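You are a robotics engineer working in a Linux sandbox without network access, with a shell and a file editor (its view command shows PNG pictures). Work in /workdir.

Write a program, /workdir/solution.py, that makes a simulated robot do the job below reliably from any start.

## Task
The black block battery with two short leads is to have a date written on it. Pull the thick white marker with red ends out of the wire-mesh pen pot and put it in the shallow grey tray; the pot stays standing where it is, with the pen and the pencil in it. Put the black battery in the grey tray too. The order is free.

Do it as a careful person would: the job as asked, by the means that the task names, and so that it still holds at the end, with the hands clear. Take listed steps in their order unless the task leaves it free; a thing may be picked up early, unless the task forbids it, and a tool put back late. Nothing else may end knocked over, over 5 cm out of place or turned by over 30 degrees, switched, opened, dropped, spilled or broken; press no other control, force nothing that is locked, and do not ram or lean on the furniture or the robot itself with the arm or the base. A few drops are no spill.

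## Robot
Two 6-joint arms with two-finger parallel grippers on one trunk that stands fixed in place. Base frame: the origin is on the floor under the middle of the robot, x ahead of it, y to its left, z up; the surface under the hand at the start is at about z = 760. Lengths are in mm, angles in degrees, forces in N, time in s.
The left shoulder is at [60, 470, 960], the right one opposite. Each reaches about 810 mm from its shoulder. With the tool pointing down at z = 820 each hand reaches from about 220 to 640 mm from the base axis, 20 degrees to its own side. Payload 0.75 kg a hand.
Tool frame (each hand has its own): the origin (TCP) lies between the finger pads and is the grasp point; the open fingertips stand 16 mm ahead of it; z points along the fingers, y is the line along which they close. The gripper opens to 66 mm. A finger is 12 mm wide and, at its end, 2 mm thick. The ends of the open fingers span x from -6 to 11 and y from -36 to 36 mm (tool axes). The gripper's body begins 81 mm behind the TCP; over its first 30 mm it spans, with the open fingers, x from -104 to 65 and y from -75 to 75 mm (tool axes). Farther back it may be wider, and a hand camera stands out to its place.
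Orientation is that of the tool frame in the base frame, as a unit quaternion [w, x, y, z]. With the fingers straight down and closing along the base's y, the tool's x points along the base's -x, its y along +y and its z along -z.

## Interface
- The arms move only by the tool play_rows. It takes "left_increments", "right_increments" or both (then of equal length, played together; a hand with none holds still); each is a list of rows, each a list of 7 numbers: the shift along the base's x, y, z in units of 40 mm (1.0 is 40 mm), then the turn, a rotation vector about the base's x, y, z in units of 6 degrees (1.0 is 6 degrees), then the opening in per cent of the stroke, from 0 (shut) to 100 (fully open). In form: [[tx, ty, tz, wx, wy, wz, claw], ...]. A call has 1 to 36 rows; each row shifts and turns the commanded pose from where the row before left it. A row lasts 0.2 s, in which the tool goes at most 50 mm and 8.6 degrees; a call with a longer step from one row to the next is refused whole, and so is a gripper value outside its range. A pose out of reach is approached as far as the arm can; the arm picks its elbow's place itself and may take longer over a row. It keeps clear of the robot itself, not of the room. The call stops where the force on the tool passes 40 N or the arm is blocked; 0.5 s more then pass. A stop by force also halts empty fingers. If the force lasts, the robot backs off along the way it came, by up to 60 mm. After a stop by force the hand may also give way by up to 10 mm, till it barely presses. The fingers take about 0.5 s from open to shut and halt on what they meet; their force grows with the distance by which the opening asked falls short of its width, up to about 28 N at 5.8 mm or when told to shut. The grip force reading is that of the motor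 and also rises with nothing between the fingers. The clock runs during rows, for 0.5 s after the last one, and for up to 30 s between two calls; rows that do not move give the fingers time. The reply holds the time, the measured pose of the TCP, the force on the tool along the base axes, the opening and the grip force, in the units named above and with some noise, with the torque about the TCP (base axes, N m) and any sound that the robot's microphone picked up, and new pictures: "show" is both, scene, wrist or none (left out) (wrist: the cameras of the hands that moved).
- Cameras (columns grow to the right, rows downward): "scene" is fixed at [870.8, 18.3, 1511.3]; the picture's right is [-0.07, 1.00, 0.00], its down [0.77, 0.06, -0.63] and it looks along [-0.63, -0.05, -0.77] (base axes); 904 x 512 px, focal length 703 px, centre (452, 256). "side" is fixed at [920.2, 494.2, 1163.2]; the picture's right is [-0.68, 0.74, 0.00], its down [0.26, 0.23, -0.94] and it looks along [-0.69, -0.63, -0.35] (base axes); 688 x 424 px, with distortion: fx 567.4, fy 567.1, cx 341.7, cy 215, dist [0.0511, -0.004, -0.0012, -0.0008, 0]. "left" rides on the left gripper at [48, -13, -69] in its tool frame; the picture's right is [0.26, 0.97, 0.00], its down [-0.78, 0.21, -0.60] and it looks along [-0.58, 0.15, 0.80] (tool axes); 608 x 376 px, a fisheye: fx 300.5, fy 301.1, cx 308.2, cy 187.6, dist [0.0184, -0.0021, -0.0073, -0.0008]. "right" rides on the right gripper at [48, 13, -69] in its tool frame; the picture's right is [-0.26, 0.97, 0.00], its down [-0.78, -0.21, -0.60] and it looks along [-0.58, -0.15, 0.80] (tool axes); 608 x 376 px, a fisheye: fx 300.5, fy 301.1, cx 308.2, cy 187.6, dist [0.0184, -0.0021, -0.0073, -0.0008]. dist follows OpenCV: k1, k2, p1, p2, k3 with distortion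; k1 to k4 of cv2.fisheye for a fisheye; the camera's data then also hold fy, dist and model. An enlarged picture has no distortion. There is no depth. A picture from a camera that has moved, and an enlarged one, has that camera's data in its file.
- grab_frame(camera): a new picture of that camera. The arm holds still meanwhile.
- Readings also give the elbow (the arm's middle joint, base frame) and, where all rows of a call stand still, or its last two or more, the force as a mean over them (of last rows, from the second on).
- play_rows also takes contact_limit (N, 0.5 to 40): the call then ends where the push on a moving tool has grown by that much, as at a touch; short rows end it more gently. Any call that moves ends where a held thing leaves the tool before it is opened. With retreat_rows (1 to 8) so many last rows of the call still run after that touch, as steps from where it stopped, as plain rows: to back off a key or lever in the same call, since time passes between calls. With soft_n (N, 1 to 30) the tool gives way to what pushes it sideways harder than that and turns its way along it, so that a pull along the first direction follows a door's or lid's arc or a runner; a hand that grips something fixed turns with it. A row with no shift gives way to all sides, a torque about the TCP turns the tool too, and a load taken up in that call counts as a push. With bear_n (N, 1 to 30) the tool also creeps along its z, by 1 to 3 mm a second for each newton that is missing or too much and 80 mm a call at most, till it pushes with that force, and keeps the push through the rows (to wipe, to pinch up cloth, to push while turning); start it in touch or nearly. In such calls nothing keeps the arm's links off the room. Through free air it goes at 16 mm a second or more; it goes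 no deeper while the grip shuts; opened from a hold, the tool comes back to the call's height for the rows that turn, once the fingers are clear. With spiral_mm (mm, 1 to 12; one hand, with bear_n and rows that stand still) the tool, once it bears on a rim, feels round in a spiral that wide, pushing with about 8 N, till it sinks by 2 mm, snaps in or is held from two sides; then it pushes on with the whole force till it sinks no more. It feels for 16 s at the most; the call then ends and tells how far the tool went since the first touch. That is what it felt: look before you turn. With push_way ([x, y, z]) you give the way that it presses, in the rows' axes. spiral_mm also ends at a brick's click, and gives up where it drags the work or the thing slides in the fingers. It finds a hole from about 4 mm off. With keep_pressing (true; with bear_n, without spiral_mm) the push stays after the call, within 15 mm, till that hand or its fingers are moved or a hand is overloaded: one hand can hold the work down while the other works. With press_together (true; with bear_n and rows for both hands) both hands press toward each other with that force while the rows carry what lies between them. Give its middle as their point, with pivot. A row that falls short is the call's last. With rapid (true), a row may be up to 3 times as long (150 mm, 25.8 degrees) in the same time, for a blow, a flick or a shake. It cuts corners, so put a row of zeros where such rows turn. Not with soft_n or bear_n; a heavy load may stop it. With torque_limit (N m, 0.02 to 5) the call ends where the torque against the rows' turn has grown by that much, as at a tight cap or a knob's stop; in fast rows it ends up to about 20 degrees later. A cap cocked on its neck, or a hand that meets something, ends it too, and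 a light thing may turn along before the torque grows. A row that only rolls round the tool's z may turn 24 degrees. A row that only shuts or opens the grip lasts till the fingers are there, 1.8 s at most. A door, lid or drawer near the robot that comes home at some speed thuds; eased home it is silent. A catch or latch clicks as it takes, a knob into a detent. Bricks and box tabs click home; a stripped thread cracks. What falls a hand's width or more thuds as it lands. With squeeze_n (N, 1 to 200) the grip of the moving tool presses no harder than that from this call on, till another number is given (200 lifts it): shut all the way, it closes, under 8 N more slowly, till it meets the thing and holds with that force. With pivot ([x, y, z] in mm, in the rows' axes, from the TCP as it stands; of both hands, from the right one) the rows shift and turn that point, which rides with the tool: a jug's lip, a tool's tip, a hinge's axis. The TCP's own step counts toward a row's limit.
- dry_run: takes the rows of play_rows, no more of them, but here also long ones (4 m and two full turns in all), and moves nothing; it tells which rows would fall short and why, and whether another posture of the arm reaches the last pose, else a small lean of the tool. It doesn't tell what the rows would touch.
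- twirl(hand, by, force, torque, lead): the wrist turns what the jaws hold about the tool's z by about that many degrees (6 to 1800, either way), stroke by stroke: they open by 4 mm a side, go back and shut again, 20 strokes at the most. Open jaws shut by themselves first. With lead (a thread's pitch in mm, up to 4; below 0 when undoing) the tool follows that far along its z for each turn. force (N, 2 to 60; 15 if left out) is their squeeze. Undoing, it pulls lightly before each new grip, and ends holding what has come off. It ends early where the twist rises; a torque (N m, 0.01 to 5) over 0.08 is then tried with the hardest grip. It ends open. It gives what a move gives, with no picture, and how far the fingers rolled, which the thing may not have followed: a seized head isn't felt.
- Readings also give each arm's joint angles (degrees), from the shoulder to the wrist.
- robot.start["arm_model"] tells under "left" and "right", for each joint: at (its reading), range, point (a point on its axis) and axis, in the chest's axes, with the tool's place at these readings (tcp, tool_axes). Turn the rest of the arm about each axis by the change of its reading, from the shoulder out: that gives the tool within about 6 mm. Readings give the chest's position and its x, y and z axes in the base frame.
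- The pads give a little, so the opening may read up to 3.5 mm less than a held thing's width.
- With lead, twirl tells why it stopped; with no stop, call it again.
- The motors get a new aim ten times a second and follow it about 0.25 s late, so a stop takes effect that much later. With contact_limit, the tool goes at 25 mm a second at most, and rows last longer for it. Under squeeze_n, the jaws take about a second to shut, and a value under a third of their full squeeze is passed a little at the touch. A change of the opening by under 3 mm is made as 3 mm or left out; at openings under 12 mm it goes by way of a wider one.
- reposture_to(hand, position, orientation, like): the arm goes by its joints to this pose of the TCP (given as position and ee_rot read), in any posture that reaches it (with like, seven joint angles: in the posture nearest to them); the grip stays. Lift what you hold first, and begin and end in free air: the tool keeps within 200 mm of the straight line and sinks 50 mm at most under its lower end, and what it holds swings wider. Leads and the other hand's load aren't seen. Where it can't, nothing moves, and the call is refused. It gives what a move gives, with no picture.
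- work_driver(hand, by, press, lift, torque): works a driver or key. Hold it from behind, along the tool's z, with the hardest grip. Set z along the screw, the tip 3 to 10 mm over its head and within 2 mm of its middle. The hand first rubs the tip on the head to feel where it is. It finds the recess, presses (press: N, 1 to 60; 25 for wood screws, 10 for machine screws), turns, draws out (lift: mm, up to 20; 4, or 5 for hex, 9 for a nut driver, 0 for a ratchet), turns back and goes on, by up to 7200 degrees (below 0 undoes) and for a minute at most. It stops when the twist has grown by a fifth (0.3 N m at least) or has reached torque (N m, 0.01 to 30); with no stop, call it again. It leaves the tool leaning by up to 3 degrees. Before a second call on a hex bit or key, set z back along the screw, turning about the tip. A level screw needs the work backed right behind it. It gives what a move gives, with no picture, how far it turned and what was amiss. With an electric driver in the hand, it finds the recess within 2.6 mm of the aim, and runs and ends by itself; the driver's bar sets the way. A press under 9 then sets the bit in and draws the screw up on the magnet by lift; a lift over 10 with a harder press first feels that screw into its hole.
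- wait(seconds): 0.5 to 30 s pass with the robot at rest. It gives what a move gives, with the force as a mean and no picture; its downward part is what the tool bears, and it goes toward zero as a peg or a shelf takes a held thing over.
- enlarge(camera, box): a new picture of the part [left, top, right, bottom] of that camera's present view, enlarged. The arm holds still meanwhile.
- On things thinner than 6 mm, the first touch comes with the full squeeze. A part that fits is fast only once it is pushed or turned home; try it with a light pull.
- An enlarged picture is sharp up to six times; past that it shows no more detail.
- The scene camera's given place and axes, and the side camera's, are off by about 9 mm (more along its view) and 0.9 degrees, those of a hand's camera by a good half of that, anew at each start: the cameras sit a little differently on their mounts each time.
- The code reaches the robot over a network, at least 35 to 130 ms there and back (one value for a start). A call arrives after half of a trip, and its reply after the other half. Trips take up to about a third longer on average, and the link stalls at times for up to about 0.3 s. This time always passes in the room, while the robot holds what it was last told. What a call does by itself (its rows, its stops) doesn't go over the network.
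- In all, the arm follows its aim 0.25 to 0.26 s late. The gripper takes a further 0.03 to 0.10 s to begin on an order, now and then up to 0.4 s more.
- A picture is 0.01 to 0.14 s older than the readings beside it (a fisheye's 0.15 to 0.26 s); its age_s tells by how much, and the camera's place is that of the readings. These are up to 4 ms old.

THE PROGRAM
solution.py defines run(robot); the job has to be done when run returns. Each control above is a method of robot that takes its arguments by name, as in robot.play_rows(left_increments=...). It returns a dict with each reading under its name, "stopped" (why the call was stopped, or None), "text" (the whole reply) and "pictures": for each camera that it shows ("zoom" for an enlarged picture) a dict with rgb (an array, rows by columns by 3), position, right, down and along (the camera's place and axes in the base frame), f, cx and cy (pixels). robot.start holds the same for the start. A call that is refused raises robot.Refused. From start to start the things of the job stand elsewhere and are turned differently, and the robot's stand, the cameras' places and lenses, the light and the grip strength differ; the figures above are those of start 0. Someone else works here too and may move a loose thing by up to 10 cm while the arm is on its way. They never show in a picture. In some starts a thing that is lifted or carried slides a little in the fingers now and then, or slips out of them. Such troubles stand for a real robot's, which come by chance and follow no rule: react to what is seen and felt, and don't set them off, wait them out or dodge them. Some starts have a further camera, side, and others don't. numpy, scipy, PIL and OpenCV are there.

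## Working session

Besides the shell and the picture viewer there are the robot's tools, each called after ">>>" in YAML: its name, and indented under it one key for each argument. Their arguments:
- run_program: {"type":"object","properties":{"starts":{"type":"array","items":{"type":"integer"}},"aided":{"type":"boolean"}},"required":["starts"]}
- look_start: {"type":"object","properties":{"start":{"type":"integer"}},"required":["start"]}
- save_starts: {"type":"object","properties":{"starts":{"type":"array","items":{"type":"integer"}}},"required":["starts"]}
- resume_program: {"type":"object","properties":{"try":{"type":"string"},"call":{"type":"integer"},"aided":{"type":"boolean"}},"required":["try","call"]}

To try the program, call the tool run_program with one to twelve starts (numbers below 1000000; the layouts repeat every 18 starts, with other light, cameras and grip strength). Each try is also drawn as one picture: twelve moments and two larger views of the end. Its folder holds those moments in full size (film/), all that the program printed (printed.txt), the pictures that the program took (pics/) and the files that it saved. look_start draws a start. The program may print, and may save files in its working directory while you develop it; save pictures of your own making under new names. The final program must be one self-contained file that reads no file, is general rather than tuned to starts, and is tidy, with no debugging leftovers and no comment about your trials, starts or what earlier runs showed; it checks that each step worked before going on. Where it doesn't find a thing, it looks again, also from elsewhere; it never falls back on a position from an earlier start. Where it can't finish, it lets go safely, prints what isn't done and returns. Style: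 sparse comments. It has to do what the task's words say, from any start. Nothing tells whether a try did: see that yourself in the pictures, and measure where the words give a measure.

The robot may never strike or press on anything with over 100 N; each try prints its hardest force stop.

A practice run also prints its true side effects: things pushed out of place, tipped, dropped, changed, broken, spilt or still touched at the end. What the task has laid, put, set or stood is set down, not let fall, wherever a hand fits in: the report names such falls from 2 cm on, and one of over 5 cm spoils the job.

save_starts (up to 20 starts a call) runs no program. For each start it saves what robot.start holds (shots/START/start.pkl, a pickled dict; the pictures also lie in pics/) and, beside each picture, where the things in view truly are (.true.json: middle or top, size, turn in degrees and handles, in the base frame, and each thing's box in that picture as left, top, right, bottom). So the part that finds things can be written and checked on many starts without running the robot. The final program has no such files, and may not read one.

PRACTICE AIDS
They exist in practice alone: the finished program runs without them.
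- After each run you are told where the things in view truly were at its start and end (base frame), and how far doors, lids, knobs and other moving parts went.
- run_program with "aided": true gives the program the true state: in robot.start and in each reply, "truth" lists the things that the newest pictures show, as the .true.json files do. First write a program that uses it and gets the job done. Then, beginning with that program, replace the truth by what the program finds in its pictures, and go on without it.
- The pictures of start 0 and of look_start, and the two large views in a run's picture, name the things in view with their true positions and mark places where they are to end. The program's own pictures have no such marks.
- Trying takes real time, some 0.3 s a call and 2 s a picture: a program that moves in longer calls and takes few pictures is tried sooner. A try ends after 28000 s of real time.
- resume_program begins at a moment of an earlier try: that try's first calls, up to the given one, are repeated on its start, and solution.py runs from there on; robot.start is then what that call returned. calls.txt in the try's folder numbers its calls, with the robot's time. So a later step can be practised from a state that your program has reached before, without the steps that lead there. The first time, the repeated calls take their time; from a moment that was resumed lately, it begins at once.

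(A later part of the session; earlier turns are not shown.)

```bash
cd /workdir; cat src/f_job.py
```

```text
ROUNDS = 16
CLOSE_UP = {"spread": (12, 12, 8, 3, 3, 10), "least_seen": 0.7}


def yaw_between(thing, seen):
    return 0.0 if thing.upright else (bearing_of(seen.axis) - bearing_of(thing.axis) + 90) % 180 - 90


def displacement(thing, seen):
    """The shift and the turn about the vertical that take a thing to where it is seen."""
    return pose(seen.centre, turn(UP, yaw_between(thing, seen))) @ pose(-thing.centre)


def plausible(thing):
    return thing is not None and thing.score > 0.6 * thing.kind.sure


def at_pot(thing, pot):
    ends = apply(thing.pose, [-20 * AHEAD, 20 * AHEAD]) * (1, 1, 0)
    return pot is not None and distance_to_line(pot.centre * (1, 1, 0), *ends).min() < 40


class Job:
    def __init__(self, robot):
        self.robot = robot
        self.arms = [Arm(robot, side) for side in ("left", "right")]
        self.cameras = [name for name in ("scene", "side") if name in robot.start["pictures"]]
        self.eyes = [np.array(robot.start["pictures"][name]["position"], float) for name in self.cameras]
        self.things, self.laid, self.mistakes, self.failed_grips = Things(), {}, [], []
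        self.attempt, self.setbacks = None, {BATTERY: 0, MARKER: 0}

    def other(self, arm):
        return self.arms[arm is self.arms[0]]

    def fixed_view(self, camera):
        return View(self.robot.grab_frame(camera=camera)["pictures"][camera])

    def enlarged(self, camera, view, point, radius):
        middle, half = view.project(point), radius * view.scale(point)
        box = np.clip([middle - half, middle + half], 0, view.size).round().astype(int)
        if camera is None or (box[1] - box[0]).min() < 16:
            return view
        return View(self.robot.enlarge(camera=camera, box=box.ravel().tolist())["pictures"]["zoom"], view.white)

    def views(self):
        """The fixed cameras; then these again with the arms aside; then the hand cameras over the table."""
        for again in (False, True):
            if again and not any([self.park(arm) for arm in self.arms]):
                break
            for camera in self.cameras:
                yield camera, self.fixed_view(camera)
        middle = self.things.middles().mean(0)
        for arm in sorted(self.arms, key=lambda arm: apart(arm.shoulder, middle)):
            self.park(self.other(arm))
            towards = bearing_of(middle - arm.shoulder)
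            for bearing, radius in ((towards, 430), (towards + 30, 430), (towards - 30, 430), (towards, 300)):
                arm.opening = STROKE
                spot = arm.shoulder + radius * heading(bearing) + 50 * UP
                arm.travel(pose(spot, turn(UP, bearing) @ turn(LEFT, -20) @ DOWN), self.things.obstacles(), 30)
                yield None, arm.look()

    def doubts(self, thing):
        """How often a hand has failed to find the thing about here."""
        return sum(other.kind is thing.kind and apart(other.centre, thing.centre) < 40 for other in self.mistakes)

    def checked(self, camera, view, guess):
        """A candidate, judged anew in an enlarged picture, or else by how sharply the hand camera shows it."""
        near = self.enlarged(camera, view, guess.centre, guess.kind.size[0] / 2 + 26)
        if near is view:
            guess = guess.scored(min(1.0, view.scale(guess.centre)))
        elif guess.kind is BATTERY:
            guess = battery_at(near, guess.centre)
        else:
            guess = judged_marker(near, guess, spread=(6, 6, 4, 3, 3, 4))
        laid = self.laid.get(guess.kind)
        return guess.scored(1.3 if laid and apart(guess.centre, laid.centre) < 60 else 1)

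    def sightings(self, camera, view, wanted):
        """The best candidate of each kind in one view."""
        pot, seen = best(find_pots(view)), []
        if plausible(pot) and wanted & {POT, MARKER}:
            near = self.enlarged(camera, view, pot.centre + 30 * UP, 105)
            pot = best([pot, judged_pot(near, pot, 8)])
            seen += [*pens_in_pot(near, pot), *filter(plausible, [marker_in_pot(near, pot)])]
        seen += filter(plausible, [pot, find_tray(view)])
        pot = pot if pot and pot.score > 0.45 else self.things.get(POT)
        for kind, find in ((BATTERY, find_batteries), (MARKER, find_lying_markers)):
            if kind not in wanted or any(thing.kind is kind and thing.score > kind.sure for thing in seen):
                continue
            guesses = [guess for guess in find(view, **({} if camera else CLOSE_UP)) if not at_pot(guess, pot)]
            for guess in sorted(guesses, key=lambda guess: -guess.score)[:3]:
                if guess.score > 0.15 and plausible(guess := self.checked(camera, view, guess)):
                    seen.append(guess.scored(0.75 ** max(0, self.doubts(guess) - 1)))
                    if seen[-1].score > 0.85:
                        break
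        debug("seen", camera, *map(show, seen))  # DEBUG
        return {thing.kind: thing for thing in sorted(seen, key=lambda thing: thing.score)}

    def survey(self):
        """Find everything afresh.

        Each camera is a little off, so later views are laid over the first, and what stands in the pot goes with the pot.
        """
        found, things, wanted = {}, {}, {TRAY, POT, BATTERY, MARKER, PEN, PENCIL}
        for camera, view in self.views():
            seen = self.sightings(camera, view, wanted)
            shifts = [found[kind].centre - seen[kind].centre for kind in (POT, TRAY) if kind in seen and kind not in wanted]
            shift = next((shift for shift in shifts if norm(shift) < 70), 0)
            for kind in wanted & seen.keys():
                thing = seen[kind].moved(-seen[POT].centre if seen[kind].upright else shift)
                found[kind] = best(filter(None, [found.get(kind), thing]))
            things = {kind: thing.moved(found[POT].centre) if thing.upright else thing for kind, thing in found.items()}
            wanted -= {kind for kind, thing in found.items() if thing.score > kind.sure}
            self.things.update(things)
            if camera == "scene":
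                overview = view, [link for arm in self.arms for link in arm.links()]
            if wanted <= {PEN, PENCIL}:
                break
        for kind in self.things.keys() - things.keys():
            del self.things[kind]
        self.things.chart(*overview)

    def park(self, arm):
        goal = parking(arm, self.things.middles(), self.eyes)
        if np.allclose(goal, arm.pose) or norm(goal[:3, 3] - arm.pose[:3, 3]) < 40:
            return False
        arm.travel(goal, self.things.obstacles(), 30)
        return True

    def plan(self, thing, ready=None):
        """The easiest grip, and whether it takes the thing to the tray or only to where the other arm takes over."""
        cheapest, choice = np.inf, None
        detour = 45 * (1 + (thing.kind is MARKER) + 2 * (thing.kind in self.laid))
        for arm in self.arms:
            def effort(grip):
                failures, changed = sum(map(grip.like, self.failed_grips)), ready is not None and not grip.like(ready)
                return grip.cost + 0.03 * norm(turn_between(arm.pose, grip.pose)) + 25 * max(0, failures - 1) + 50 * changed

            options = sorted(grips(arm, thing, self.things)[:600], key=effort)
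            for to_tray in (True, False):
                for grip in options[:80 if to_tray else 20]:
                    cost = effort(grip) + (0 if to_tray else detour)
                    if cost < cheapest:
                        cost += rest(grip, squeezed(thing, grip.pose), self.things, to_tray)[0]
                        if cost < cheapest:
                            cheapest, choice = cost, (grip, to_tray)
        if not choice:
            raise Setback(f"the {thing.kind.name} is out of reach")
        debug("plan", choice[0].arm.side, "cost", round(choice[0].cost), round(cheapest), "tray" if choice[1] else "relay",  # DEBUG
              choice[0].pose[:3, 3].round(), "z", choice[0].pose[:3, 2].round(2), "y", choice[0].pose[:3, 1].round(2))  # DEBUG
        return choice

    def seek(self, arm, thing):
        """Find the thing in the hand camera. Only there is its place known closely enough to grip it."""
        view = arm.look()
        if thing.kind is BATTERY:
            guesses = [levelled(guess) for guess in find_batteries(view, **CLOSE_UP)]
        elif thing.upright:
            guesses = find_plugs(view, thing)
        else:
            guesses = find_lying_markers(view, yaws=bearing_of(thing.axis) + np.arange(-21, 22, 3), **CLOSE_UP)
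        debug("seek", *map(show, guesses))  # DEBUG
        # The cameras disagree, but a big difference more likely means that the thing has been moved.
        reach, yaw = (75, 90) if self.doubts(thing) else (40, 25)
        seen = best(guess.scored(1 - apart(guess.centre, thing.centre) / 400) for guess in guesses
                    if apart(guess.centre, thing.centre) < reach and abs(yaw_between(thing, guess)) <= yaw)
        if not seen or seen.score < 0.28:
            self.mistakes.append(thing)
            raise Setback(f"the {thing.kind.name} is not where it was seen")
        ground = FLOOR if seen.upright else TABLE
        seen = arm.grounded(seen, seen.centre[2] + ground - lowest(seen.pose, body_box(seen.kind)))
        self.things.shift(seen.centre - thing.centre)
        self.things[thing.kind] = seen

    def track(self, arm, thing):
        """Find the thing again from close by, and tell how it lies off its expected pose."""
        view = arm.look()
        if thing.kind is BATTERY:
            seen = battery_about(view, thing, 12, **CLOSE_UP)
        elif thing.upright:
            seen = best([judged_plug(view, thing, 8), *find_plugs(view, thing)])
        else:
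            judged = partial(judged_marker, view, reach=7, spread=(8, 8, 5, 2, 2, 4), least_seen=0.5)
            seen = best(judged(thing.moved(shift)) for shift in grid((0, -8, 8), (0, -8, 8), [0]))
        debug("track", show(seen), (seen.centre - thing.centre).round(1), turn_between(thing.pose, seen.pose).round(1))  # DEBUG
        if not plausible(seen) or norm(seen.centre - thing.centre) > 22:
            raise Setback(f"the {thing.kind.name} is not before the fingers")
        return displacement(thing, arm.grounded(seen, thing.centre[2]))

    def approach(self, kind):
        """Bring a hand before the thing, and choose the grip by what it sees there."""
        grip, to_tray = self.plan(self.things[kind])
        for _ in range(4):
            self.attempt = aim = grip
            self.park(self.other(aim.arm))
            aim.arm.opening = STROKE
            aim.arm.travel(vantage(aim.pose, self.things[kind]), self.things.obstacles())
            self.seek(aim.arm, self.things[kind])
            grip, to_tray = self.plan(self.things[kind], aim)
            if grip.like(aim) and norm((grip.pose - aim.pose)[:3, 3]) < 45:
                return grip, to_tray
        raise Setback(f"the {kind.name} does not keep its place")

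    def pick(self, kind, grip):
        arm, thing = grip.arm, self.things[kind]
        goal, leeway = (grip.pose, (5, 4.5, 4.5)) if thing.upright else (raised(grip.pose, 8), (6, 4.5, 9))
        arm.opening, arm.engaged = GRIP_OPENING, True
        arm.settle(backed(goal, 75), 8)
        arm.settle(backed(goal, 40), 4)
        for attempt in range(4):
            change = self.track(arm, thing)
            self.things.shift(apply(change, thing.centre[None])[0] - thing.centre)
            goal, thing = change @ goal, replace(thing, pose=change @ thing.pose)
            miss = (inv(arm.pose) @ goal)[:3, 3]
            debug("miss", miss.round(1))  # DEBUG
            if (np.abs(miss) < leeway).all() or arm.leaning or attempt == 3:
                break
            arm.settle(goal, 3.5, step=8)
        if (np.abs(miss) > 2 * np.array(leeway)).any():
            raise Setback(f"the fingers did not get round the {kind.name}")
        if not thing.upright:
            arm.feel_down()
            debug("touch", round(arm.bottom(arm.pose) - TABLE, 1), "rise", round(arm.rise, 1))  # DEBUG
            arm.correct_height(TABLE - arm.bottom(arm.pose))
        arm.grip(0)
        debug("width", arm.width)  # DEBUG
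        if not 0.65 < arm.width / kind.size[1] < 1.3:
            raise Setback(f"the fingers did not close on the {kind.name}")
        arm.held = squeezed(thing, arm.pose)
        self.laid.pop(kind, None)
        if thing.upright:
            self.draw_out(arm, thing)
        else:
            arm.settle(raised(arm.pose, carrying_height(kind) - 5), 12)
        del self.things[kind]

    def draw_out(self, arm, marker):
        """Lift in short steps, so that the soft arm keeps its line; then draw back from the pens."""
        way, start = unit(marker.axis + UP), arm.pose
        start = pose(4 * unit((self.things[POT].centre - marker.centre) * (1, 1, 0))) @ start
        for _ in range(10):
            risen = (arm.pose - start)[:3, 3] @ way
            if risen > POT_RIM - FLOOR + 22:
                return arm.settle(pose(-70 * unit(start[:3, 2] * (1, 1, 0))) @ arm.pose, 30)
            arm.settle(pose((risen + 25) * way) @ start, 30, step=12)
        raise Setback("the marker does not come out of the pot")

    def held_seen(self, arm, view):
        """The marker is long, so it matters if it has slid or swung in the fingers."""
        if arm.held.kind is MARKER:
            held = Thing(MARKER, arm.pose @ arm.held.pose)
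            seen = best(judged_marker(view, held.moved(slide * held.axis, swing * arm.pose[:3, 1]), spread=(5,) * 6, least_seen=0.5)
                        for slide, swing in grid((0, -8, -16), (0, -12, 12)))
            debug("held", round(seen.score, 2), ((inv(arm.pose) @ seen.pose - arm.held.pose)[:3, 3]).round(1),  # DEBUG
                  (turn_between(held.pose, seen.pose) @ arm.pose[:3, :3]).round(1))  # DEBUG
            if seen.score > MARKER.sure:
                arm.held = squeezed(seen, arm.pose)

    def tray_seen(self, arm, view):
        """Check the tray from the hand; where that fails, from the fixed cameras."""
        tray = self.things[TRAY]
        view.free &= ~ndimage.binary_dilation(view.area(apply(arm.pose @ arm.held.pose, block(*arm.held.kind.size))), iterations=10)
        seen = best(judged_tray(view, tray.moved(shift), 15, spread=(12, 12, 5, 3, 3, 4), least_seen=0.25)
                    .scored(1 - norm(shift) / 110) for shift in grid((0, -20, 20), (0, -20, 20), [0]))
        debug("tray", show(seen), (seen.centre - tray.centre).round(1), turn_between(tray.pose, seen.pose).round(1))  # DEBUG
        if seen.score > 0.45 and apart(seen.centre, tray.centre) < 35:
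            self.things.shift(arm.grounded(seen, tray.centre[2]).centre - tray.centre)
            self.things[TRAY] = self.things[TRAY].moved(0, turn_between(tray.pose, seen.pose) * UP)
            return True
        for camera in self.cameras:
            seen = find_tray(self.fixed_view(camera))
            debug("tray", camera, seen and show(seen))  # DEBUG
            if seen and seen.score > 0.4:
                if apart(seen.centre, tray.centre) < 35:
                    return True
                for kind in [*filter(self.things.stowed, self.laid), TRAY]:
                    self.things[kind] = replace(self.things[kind], pose=displacement(tray, seen) @ self.things[kind].pose)
                break
        return False

    def lay(self, grip, to_tray, leeway):
        arm, held, kind, tray = grip.arm, grip.arm.held, grip.arm.held.kind, self.things[TRAY]
        goal = rest(grip, held, self.things, to_tray)[1]
        if goal is None:
            raise Setback(f"there is no room for the {kind.name}")
        arm.travel(raised(goal, carrying_height(kind)), self.things.obstacles())
        view = arm.look()
        self.held_seen(arm, view)
        if to_tray and not self.tray_seen(arm, view):
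            raise Setback("the tray is not where it was seen")
        goal = self.things[TRAY].pose @ inv(tray.pose) @ goal @ held.pose @ inv(arm.held.pose)
        debug("goal", goal[:3, 3].round(), (goal @ arm.held.pose)[:3, 3].round(), "z", goal[:3, 2].round(2), arm.slack(goal).round())  # DEBUG
        arm.settle(raised(goal, 42), 6)
        if not arm.set_down(goal, leeway):
            arm.move(raised(goal, 60))
            raise Setback(f"the {kind.name} did not come to rest where it should")
        self.things[kind] = self.laid[kind] = Thing(kind, arm.pose @ arm.held.pose)
        arm.release(release_opening(kind))

    def place(self, grip, to_tray):
        """An early touch is the tray's rim, or, if it comes again, a thing that has slid in the fingers.

        Where the tray fails again and again, the thing goes on the table, to be taken anew.
        """
        for attempt in range(5):
            try:
                return self.lay(grip, to_tray and attempt < 3, 18 if to_tray and not attempt else 34)
            except Setback as setback:
                if not grip.arm.held or attempt == 4:
                    raise
                print(f"Trying again: {setback}")

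    def retire(self, arm):
        """Set down whatever is held, draw the open hand back and take the arm aside."""
        with suppress(Setback, self.robot.Refused):
            if arm.held:
                arm.feel_down()
        with suppress(Setback, self.robot.Refused):
            if arm.engaged:
                arm.release(max(arm.opening, arm.width + 16))
            self.park(arm)

    def due(self, kind):
        """What has fallen into the tray is taken up again and set down properly."""
        return not self.things.stowed(kind) or kind not in self.laid and self.setbacks[kind] < 4

    def work(self):
        searches = 0
        for _ in range(ROUNDS):
            kind = self.attempt = None
            for arm in self.arms:
                self.retire(arm)
            try:
                self.survey()
                due = list(filter(self.due, self.setbacks))
                ready = [kind for kind in due if {kind, TRAY, POT} <= self.things.keys()]
                searches += not ready
                if not due or searches > 1:
                    return
                if ready:
                    kind = min(ready, key=lambda kind: self.setbacks[kind] // 3)
                    grip, to_tray = self.approach(kind)
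                    self.pick(kind, grip)
                    self.place(grip, to_tray)
            except (Setback, self.robot.Refused) as setback:
                print(f"Trying again: {setback}")
                if kind:
                    self.setbacks[kind] += 1
                if self.attempt:
                    self.failed_grips.append(self.attempt)


def run(robot):
    robot = watched(robot)  # DEBUG
    job = Job(robot)
    job.work()
    for arm in job.arms:
        job.retire(arm)
    undone = [kind.name for kind in (BATTERY, MARKER) if not job.things.stowed(kind)]
    print(f"Not done: the tray does not hold the {' or the '.join(undone)}." if undone else "Both lie in the tray.")
```

```bash
cd /workdir; cat src/a_view.py src/b_fit.py src/d_arm.py
```

```text
"""Put the marker from the pen pot and the black battery into the grey tray."""
from contextlib import suppress
from dataclasses import dataclass, replace
from functools import cached_property, partial
from itertools import product

import cv2
import numpy as np
from numpy.linalg import inv, norm
from scipy import ndimage
from scipy.linalg import block_diag
from scipy.spatial.transform import Rotation

TABLE = 760.0
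AHEAD, LEFT, UP = np.eye(3)


def unit(v):
    return v / (norm(v, axis=-1, keepdims=True) + 1e-12)


def heading(degrees):
    a = np.radians(degrees)
    return np.stack([np.cos(a), np.sin(a), np.zeros_like(a)], -1)


def bearing_of(way):
    return np.degrees(np.arctan2(way[..., 1], way[..., 0]))


def turn(axis, degrees):
    return Rotation.from_rotvec(np.radians(degrees)[..., None] * axis).as_matrix()


def pose(centre=(0, 0, 0), axes=np.eye(3)):
    centre, axes = np.asarray(centre, float), np.asarray(axes, float)
    matrix = np.zeros(np.broadcast_shapes(centre.shape[:-1], axes.shape[:-2]) + (4, 4))
    matrix[..., :3, :3], matrix[..., :3, 3], matrix[..., 3, 3] = axes, centre, 1
    return matrix


def apply(poses, points):
    return points @ np.swapaxes(poses[..., :3, :3], -1, -2) + poses[..., None, :3, 3]


def grid(*ranges):
    return np.array(list(product(*ranges)), float)


def block(length, width, height, rounding=0.0):
    arc = heading(np.arange(0, 91, 30) if rounding else np.zeros(1)) * rounding
    quarter = arc + [length / 2 - rounding, width / 2 - rounding, height / 2]
    return np.concatenate([quarter * signs for signs in product((-1, 1), repeat=3)])


def cylinder(radius, low, high):
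    ring = heading(np.arange(0, 360, 12)) * radius
    return np.concatenate([ring + low * UP, ring + high * UP])


class View:
    """A picture with its camera; colours are taken relative to the table's white."""

    def __init__(self, picture, white=None, shift=0.0):
        self.picture = picture
        self.eye = np.array(picture["position"], float) + shift
        self.axes = np.array([picture[k] for k in ("right", "down", "along")], float)
        self.focal = np.array([picture["f"], picture.get("fy", picture["f"])])
        self.middle = np.array([picture["cx"], picture["cy"]]) - 0.5
        self.fisheye = picture.get("model") == "fisheye"
        rgb = cv2.GaussianBlur(picture["rgb"].astype(np.float32), (0, 0), 0.7)
        self.size = np.array(rgb.shape[1::-1])
        self.free = np.ones(rgb.shape[:2], bool)
        self.white = self.table_white(rgb) if white is None else white
        self.tone = rgb / self.white + np.float32(0.01)

    def table_white(self, rgb):
        spots = grid(range(200, 800, 10), range(-800, 800, 10), [TABLE])
        pixels = self.project(spots)
        pixels = pixels[self.shows(pixels)].astype(int)
        colours = rgb[pixels[:, 1], pixels[:, 0]] if len(pixels) > 300 else rgb[::4, ::4].reshape(-1, 3)
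        level = colours.sum(1)
        top = np.percentile(level, 90)
        return np.median(colours[(level >= 0.8 * top) & (level <= top)], 0) + 1

    def project(self, points):
        c = (points - self.eye) @ self.axes.T
        k = self.picture.get("dist")
        if self.fisheye:
            r = np.hypot(c[..., :1], c[..., 1:2]) + 1e-9
            angle = np.arctan2(r, c[..., 2:])
            flat = c[..., :2] / r * angle * np.polyval([*k[3::-1], 1], np.minimum(angle, 1.3) ** 2)
        else:
            flat = c[..., :2] / np.maximum(c[..., 2:], 1e-3)
            if k is not None:
                r2 = np.minimum((flat ** 2).sum(-1, keepdims=True), 1.5)
                flat = flat * np.polyval([k[4], k[1], k[0], 1], r2)
        return flat * self.focal + self.middle

    def ray(self, pixel):
        aim = np.array(pixel, float)
        for _ in range(8):
            flat = (aim - self.middle) / self.focal
            r = np.hypot(*flat)
            local = [*(flat * np.sinc(r / np.pi)), np.cos(r)] if self.fisheye else [*flat, 1]
            ray = unit(local @ self.axes)
            aim += pixel - self.project(self.eye + 100 * ray)
        return ray

    def at_height(self, pixel, z):
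        ray = self.ray(pixel)
        return self.eye + ray * (z - self.eye[2]) / min(ray[2], -1e-3)

    def shows(self, pixels, border=1):
        inside = np.clip(pixels, border, self.size - 1 - border)
        return (inside == pixels).all(-1) & self.free[inside[..., 1].astype(int), inside[..., 0].astype(int)]

    def area(self, corners):
        """The pixels that a convex body covers."""
        rim = self.project(outline(self, corners)[0] @ corners).clip(-5000, 5000)
        return cv2.fillPoly(np.zeros(self.free.shape, np.uint8), [rim.round().astype(np.int32)], 1) > 0

    def scale(self, point):
        """Pixels to the millimetre at a point."""
        d = point - self.eye
        return self.focal[0] / max(norm(d) if self.fisheye else d @ self.axes[2], 1.0)

    def read(self, image, pixels):
        return ndimage.map_coordinates(image, [pixels[..., 1], pixels[..., 0]], np.float32, order=1, mode="nearest")

    def sample(self, image, points):
        pixels = self.project(points)
        return self.read(image, pixels) * self.shows(pixels)

    @cached_property
    def level(self):
        return self.tone.mean(2)

    @cached_property
    def dark(self):
        return -np.sqrt(self.level)

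    @cached_property
    def bluish(self):
        soft = cv2.GaussianBlur(self.tone, (0, 0), 1.5)
        return np.log(soft[..., 2] / soft[..., 0])

    @cached_property
    def red(self):
        r, g, b = np.moveaxis(self.tone, 2, 0)
        return (r - np.maximum(g, b)) / (r + 0.05)

    @cached_property
    def red_light(self):
        return self.red * (self.tone[..., 0] + 0.05)

    @cached_property
    def yellow(self):
        r, g, b = np.moveaxis(self.tone, 2, 0)
        return (np.minimum(r, g) - b) / (g + 0.1)

    @cached_property
    def blue(self):
        r, g, b = np.moveaxis(self.tone, 2, 0)
        return (b - np.maximum(r, g)) / (b + 0.1)


def outline(view, corners, count=64):
    """Weights that turn corners into points along their outline: a closed loop's own, else the convex one."""
    rays = unit(corners - view.eye)
    ahead = unit(rays.mean(0))
    across = unit(np.cross(view.axes[1], ahead))
    flat = rays @ np.array([across, np.cross(ahead, across)]).T / (rays @ ahead).clip(0.05)[:, None]
    ring = cv2.convexHull(np.float32(flat * 1000), returnPoints=False)[:, 0]
    ring = np.arange(len(corners)) if np.allclose(corners[0], corners[-1]) else np.append(ring, ring[0])
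    run = np.append(0, np.cumsum(norm(np.diff(flat[ring], axis=0), axis=1)))
    along = np.interp((np.arange(count) + 0.5) / count * run[-1], run, np.arange(len(ring)))
    edge, part = along.astype(int), along[:, None] % 1
    pick = np.eye(len(corners))
    start, end = pick[ring[edge]], pick[ring[edge + 1]]
    return start + part * (end - start), end - start


def find_edges(view, image, points, tangents, reach):
    """Where the image drops most steeply along the outward normal of each point."""
    pixels = view.project(points)
    tangents = unit(view.project(points + 0.01 * tangents) - pixels)
    normals = np.stack([tangents[:, 1], -tangents[:, 0]], 1)
    steps = np.linspace(-reach, reach, 2 * int(np.clip(4 * reach, 8, 40)) + 1)
    line = pixels[:, None] + steps[:, None] * normals[:, None]
    span = max(1.5, reach / 12, 0.7 * view.scale(points.mean(0))) * normals[:, None]
    drop = sum(view.read(image, line + k * tangents[:, None] - span)
               - view.read(image, line + k * tangents[:, None] + span) for k in (-1, 0, 1)) / 3
    drop *= view.shows(line, 3)
    best = (drop * (1 - 0.3 * (steps / reach) ** 2)).argmax(1)
    strength = drop[np.arange(len(best)), best] * (np.abs(steps[best]) < reach)
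    return pixels + steps[best, None] * normals, normals, strength


def fit(view, image, parts, spread, reach, contrast, least_seen=1.0):
    """Fit the outlines of parts(change) to the image's edges.

    Gives the change and the share of the visible outline that lies on an edge.
    """
    spread = np.array(spread, float)
    step = np.zeros(len(spread))
    scale = view.scale(np.concatenate(parts(step)).mean(0))
    tight = max(2.0, 0.8 * scale)
    for span in np.geomspace(max(reach * scale, 1.5 * tight), 1.5 * tight, 6):
        bodies = parts(step * spread)
        mix, tangent = (block_diag(*m) for m in zip(*(outline(view, body) for body in bodies)))
        corners = np.concatenate(bodies)
        found, normals, strength = find_edges(view, image, mix @ corners, tangent @ corners, span)
        trust = np.clip(strength / contrast, 0, 1) ** 2

        def misfit(at):
            return ((view.project(mix @ np.concatenate(parts(at * spread))) - found) * normals).sum(1)

        miss = misfit(step)
        slope = np.stack([misfit(step + 1e-3 * d) - miss for d in np.eye(len(step))], 1) / 1e-3
        change = np.zeros(len(step))
        for width in (span, span / 2, span / 4, span / 4):
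            weight = trust / (1 + ((miss + slope @ change) / width) ** 2) ** 2 / (span / 2) ** 2
            normal = slope.T @ (slope * weight[:, None]) + np.eye(len(step))
            change = -np.linalg.solve(normal, slope.T @ (miss * weight) + step)
        step += change
    met = (trust * (np.abs(misfit(step)) < max(1.2, 0.7 * scale))).mean()
    seen = view.shows(view.project(mix @ corners), 3).mean()
    return step * spread, float(min(met / max(seen, least_seen), 1))


UPPER_ARM, FOREARM, HAND = 305.8, 300.1, 199.7
REACH = 585  # of the wrist; farther out, the joints' friction reads as a force that stops the arm
STROKE = 66.0
DOWN = np.diag([-1.0, 1.0, -1.0])
PAD = 2.5
FINGER = np.array([(PAD + side * x, y, z) for side in (-1, 1)
                   for x, y, z in ((4.9, 0.3, 16.8), (4.9, 2.1, 16.8), (15, 2.7, -15), (10.5, 18.2, -15))])
KNUCKLE = grid((-28, 32), (4, 32), (-45,))


class Setback(Exception):
    """A step did not work; the table has to be looked at again."""


def hand_boxes(opening):
    """The hand as boxes (lowest and highest corner) in the tool frame, mirrored in y."""
    y = opening / 2
    return np.array([((-5, y, 8), (10, y + 6, 16.5)), ((-10, y, -3), (15, y + 12, 8)), ((-16, y, -20), (21, y + 21, -3)),
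                     ((-26, y, -70), (30, y + 30, -20)), ((-21, 0, -99), (21, 76, -70)), ((20, 0, -95), (66, 28, -62)),
                     ((-110, 0, -135), (-20, 28, -85)), ((-35, 0, -230), (33, 42, -88))], float)


def body_box(kind):
    return np.array([(-0.5, 0, -0.5), (0.5, 0.5, 0.5)])[None] * kind.size


def clearance(poses, boxes, points):
    local = np.float32(apply(inv(poses), points))
    local[..., 1] = np.abs(local[..., 1])
    beyond = (np.maximum(np.maximum(low - local, local - high), 0) for low, high in np.float32(boxes))
    return np.sqrt(np.min([np.einsum("...i,...i", gap, gap).min(-1) for gap in beyond], 0))


def box_corners(boxes):
    return np.concatenate([grid((low[0], high[0]), (-high[1], high[1]), (low[2], high[2])) for low, high in boxes])


def lowest(poses, boxes):
    return apply(poses, box_corners(boxes))[..., 2].min(-1)


def distance_to_line(points, start, end):
    span = (end - start)[..., None, :]
    offset = points - start[..., None, :]
    along = np.clip((offset * span).sum(-1) / ((span ** 2).sum(-1) + 1e-9), 0, 1)
    return norm(offset - along[..., None] * span, axis=-1)


def backed(poses, distance):
    return poses @ pose([0, 0, -distance])


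def raised(poses, distance):
    return pose(distance * UP) @ poses


def turn_between(start, end):
    return Rotation.from_matrix(end[..., :3, :3] @ np.swapaxes(start[..., :3, :3], -1, -2)).as_rotvec(degrees=True)


def path(start, goal, shares, vias=(), spin=0):
    """Poses at these shares of the way, which swing the tool's z over and roll about it."""
    corners = np.array([start[:3, 3], *vias, goal[:3, 3]])
    run = np.append(0, np.cumsum(norm(np.diff(corners, axis=0), axis=1) + 1e-6))
    centres = np.stack([np.interp(shares * run[-1], run, column) for column in corners.T], 1)
    change = start[:3, :3].T @ goal[:3, :3]
    hinge, swing = unit(np.cross(UP, change[:, 2])), np.degrees(np.arccos(np.clip(change[2, 2], -1, 1)))
    rest = turn(hinge, -swing) @ change
    roll = bearing_of(rest[:, 0]) + spin
    return pose(centres, start[:3, :3] @ turn(hinge, shares * swing) @ turn(UP, shares * roll))


class Arm:
    def __init__(self, robot, side):
        self.robot, self.side = robot, side
        self.shoulder = np.add(robot.start["chest position"], robot.start["arm_model"][side]["point"][1])
        self.opening, self.held, self.engaged, self.rise = STROKE, None, False, 0.0
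        self.mount, self.mount_support, self.white = np.zeros(3), 0.0, None
        self.note(robot.start)

    def note(self, reply):
        w, x, y, z = reply[self.side + "_ee_rot"]
        self.pose = pose(reply[self.side + "_position"] + self.rise * UP, Rotation.from_quat([x, y, z, w]).as_matrix())
        self.width = reply[self.side + "_gripper_width"]
        self.leaning = reply[self.side + "_force"][2] > 11
        self.stopped, self.pictures = reply["stopped"], reply.get("pictures")

    def correct_height(self, change):
        """The hand is truly this much higher than was thought."""
        change = np.clip(self.rise + change, -25, 25) - self.rise
        self.rise += change
        self.pose = raised(self.pose, change)
        return change

    def grounded(self, seen, height):
        """A thing's known height tells how far the hand truly is above its reading."""
        return seen.moved(self.correct_height(height - seen.centre[2]) * UP)

    def posture(self, poses):
        """The elbow, the wrist, the wrist's three angles and the slack (mm or degrees) to the nearest limit."""
        wrist = backed(poses, HAND)[..., :3, 3]
        span = wrist - self.shoulder
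        reach = norm(span, axis=-1)
        rise, bearing = np.degrees(np.arcsin(span[..., 2] / reach)), bearing_of(span)
        cosine = (UPPER_ARM ** 2 + reach ** 2 - FOREARM ** 2) / (2 * UPPER_ARM * reach)
        upper = rise + np.degrees(np.arccos(cosine.clip(-1, 1)))
        elbow = self.shoulder + UPPER_ARM * (turn(UP, bearing) @ turn(LEFT, -upper))[..., 0]
        fall = np.degrees(np.arccos(unit(wrist - elbow)[..., 2]))
        hand = np.swapaxes(turn(UP, bearing) @ turn(LEFT, fall), -1, -2) @ poses[..., :3, :3]
        twist, bend, roll = angles = np.degrees([np.arctan2(hand[..., 1, 2], hand[..., 0, 2]),
                                                 np.arccos(hand[..., 2, 2].clip(-1, 1)),
                                                 np.arctan2(hand[..., 2, 1], -hand[..., 2, 0])])
        slack = np.min([REACH - reach, reach - 200, 3 * (upper - 9), 2 * (bend - 12), 2 * (125 - bend),
                        150 - np.abs(twist), 172 - np.abs(roll), 130 - np.abs(bearing)], 0)
        return elbow, wrist, angles, slack

    def links(self):
        """Convex bodies round the arm as it stands."""
        joints = [self.shoulder - 130 * UP, self.shoulder, *self.posture(self.pose)[:2]]
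        links = [np.vstack([joint + block(90, 90, 90) for joint in pair]) for pair in zip(joints, joints[1:])]
        return [*links, apply(self.pose, box_corners(hand_boxes(STROKE)))]

    def slack(self, poses):
        return self.posture(poses)[3]

    def gaps(self, poses, obstacles, opening, held=None):
        """The room that the hand, the forearm and a held thing have to each obstacle."""
        elbow, wrist = self.posture(poses)[:2]
        gaps = []
        for points in obstacles:
            gap = np.minimum(clearance(poses, hand_boxes(opening), points),
                             distance_to_line(points, elbow, wrist).min(-1) - 40)
            gaps.append(np.minimum(gap, clearance(poses @ held.pose, body_box(held.kind), points)) if held else gap)
        return np.array(gaps)

    def bottom(self, poses):
        hand = lowest(poses, hand_boxes(max(self.opening, self.width)))
        return np.minimum(hand, lowest(poses @ self.held.pose, body_box(self.held.kind))) if self.held else hand

    def play(self, poses, rest=1, **options):
        """Go through the poses, by steps from where the hand is measured to be."""
        poses = np.concatenate([self.pose[None], poses, *[poses[-1:]] * rest])
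        claw = np.full((len(poses) - 1, 1), 100 * self.opening / STROKE)
        rows = np.hstack([np.diff(poses[:, :3, 3], axis=0) / 40, turn_between(poses[:-1], poses[1:]) / 6, claw])
        for part in np.array_split(rows, -(-len(rows) // 36)):
            self.note(self.robot.play_rows(**{self.side + "_increments": part.tolist()}, **options))
            trace(self, poses[-1])  # DEBUG
            if self.held and self.width < self.held.kind.size[2] / 2:
                name, self.held = self.held.kind.name, None
                raise Setback(f"the {name} has slipped out of the fingers")
            if self.stopped:
                break

    def move(self, goal, step=20, vias=(), spin=0, **options):
        coarse = path(self.pose, goal, np.linspace(0, 1, 25), vias, spin)
        length = norm(np.diff(coarse[:, :3, 3], axis=0), axis=1).sum()
        angle = norm(turn_between(coarse[:-1], coarse[1:]), axis=1).sum()
        times = np.linspace(0, 1, 2 + int(max(length / step, angle / 5.5)))[1:]
        self.play(path(self.pose, goal, times - np.sin(2 * np.pi * times) / 15, vias, spin), **options)

    def settle(self, goal, within=3.0, tries=3, **how):
        """Move, and make up for what the soft joints leave short."""
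        for _ in range(tries):
            self.move(goal, **how)
            if self.stopped:
                raise Setback(f"the {self.side} arm was stopped on its way")
            there = norm(goal[:3, 3] - self.pose[:3, 3]) < within and norm(turn_between(goal, self.pose)) < within + 1
            if there or self.leaning:
                break
            how = {}
        if norm(goal[:3, 3] - self.pose[:3, 3]) > 35:
            raise Setback(f"the {self.side} arm did not get there")

    def travel(self, goal, obstacles, within=10.0):
        """Go by the shortest way that leaves room; a held thing is kept low."""
        a, b = self.pose[:3, 3], goal[:3, 3]
        ways = [[(a + b) / 2 + offset] for offset in grid(*[range(-160, 161, 80)] * 2, (0, 60))]
        ways += [[[*a[:2], z], [*b[:2], z]] for z in max(a[2], b[2]) + np.array([0, 50, 100, 160, 230])]
        shares = np.linspace(0, 1, 28)
        cheapest, choice = np.inf, None
        for vias, spin in product(ways, (0, -360, 360)):
            poses = path(self.pose, goal, shares, vias, spin)
            _, _, angles, slack = self.posture(poses)
            if np.abs(np.diff(angles)).max() > 60 or slack.min() < min(0, slack[0], slack[-1]) - 2:
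                continue
            length = norm(np.diff(poses[:, :3, 3], axis=0), axis=1).sum()
            cost = length + bool(self.held) * 3 * (poses[:, 2, 3] - TABLE).mean()
            if cost < cheapest:
                gaps = self.gaps(poses, obstacles, max(self.opening, self.width), self.held)
                gaps = np.vstack([gaps, self.bottom(poses) - TABLE])
                wanted = np.minimum(35, np.minimum(gaps[:, :1] + length / 2 * shares, gaps[:, -1:] + length / 2 * (1 - shares)))
                cost += (np.maximum(wanted - gaps, 0).max(1) ** 2).sum()
                if cost < cheapest:
                    cheapest, choice = cost, {"vias": vias, "spin": spin}
        debug("travel", self.side, a.round(), b.round(), round(cheapest, 0), choice and (np.round(choice["vias"]).tolist(), choice["spin"]))  # DEBUG
        if choice:
            self.settle(goal, within, step=28, **choice)
        else:
            self.reposture(goal)

    def reposture(self, goal):
        """Go by the joints, high over the table, where rows cannot turn the wrist round."""
        self.move(raised(self.pose, max(0, TABLE + 300 - self.pose[2, 3])))
        over = raised(goal, max(0, TABLE + 300 - goal[2, 3]))
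        x, y, z, w = Rotation.from_matrix(over[:3, :3]).as_quat().tolist()
        self.note(self.robot.reposture_to(hand=self.side, position=over[:3, 3].tolist(), orientation=[w, x, y, z]))
        self.settle(goal, 10)

    def feel_down(self):
        """Creep down till the hand, or what it holds, touches; tell whether it does."""
        while self.bottom(self.pose) > TABLE - 35:
            before = self.pose[2, 3]
            self.play(self.pose[None], rest=14, bear_n=3, push_way=[0, 0, -1])
            if before - self.pose[2, 3] < 8:
                return True
        return False

    def set_down(self, goal, leeway):
        """Lower what is held till it touches; tell whether that was about where it should."""
        self.settle(raised(goal, 26), 5, 2, step=8)
        touched = self.feel_down()
        debug("above", round(self.pose[2, 3] - goal[2, 3], 1))  # DEBUG
        return touched and self.pose[2, 3] - goal[2, 3] < leeway

    def release(self, opening):
        """Ease off before opening, so that the fingertips drag nothing along."""
        self.held, self.engaged = None, False
        self.play(raised(self.pose, 14)[None])
        self.grip(min(opening, STROKE))
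        self.move(raised(self.pose, 100), step=15)

    def grip(self, opening):
        self.opening = opening
        self.play(self.pose[None], rest=2)

    def fingers(self, shape, mount):
        """Both fingers in the base frame, as a camera sees them that sits this far off its given place."""
        return [apply(self.pose, (shape + [0, self.width / 2, 0]) * [1, side, 1] - mount) for side in (-1, 1)]

    def look(self):
        """A view of the hand camera, whose place on the hand is trued up by the fingers in it."""
        self.play(self.pose[None], rest=0, show="wrist")
        picture = self.pictures[self.side]
        view = View(picture, shift=self.rise * UP)
        if self.white is None or view.white.sum() > self.white.sum():
            self.white = view.white
        if self.mount_support < 0.55 and self.width > 40:
            for guess in [np.zeros(3), *grid((-6, 6), (-4, 4), (-6, 6))]:
                change, support = fit(view, view.dark, lambda by: self.fingers(FINGER, guess + by), (6, 6, 6), 6, 0.15)
                if support > self.mount_support:
                    self.mount, self.mount_support = guess + change, support
            debug("mount", self.side, self.mount.round(1), round(self.mount_support, 2))  # DEBUG
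        view = View(picture, self.white, self.pose[:3, :3] @ self.mount + self.rise * UP)
        for finger in self.fingers(FINGER, 0) + self.fingers(np.vstack([FINGER[FINGER[:, 2] < 0], KNUCKLE]), 0):
            view.free &= ~ndimage.binary_dilation(view.area(finger), iterations=4)
        return view
```

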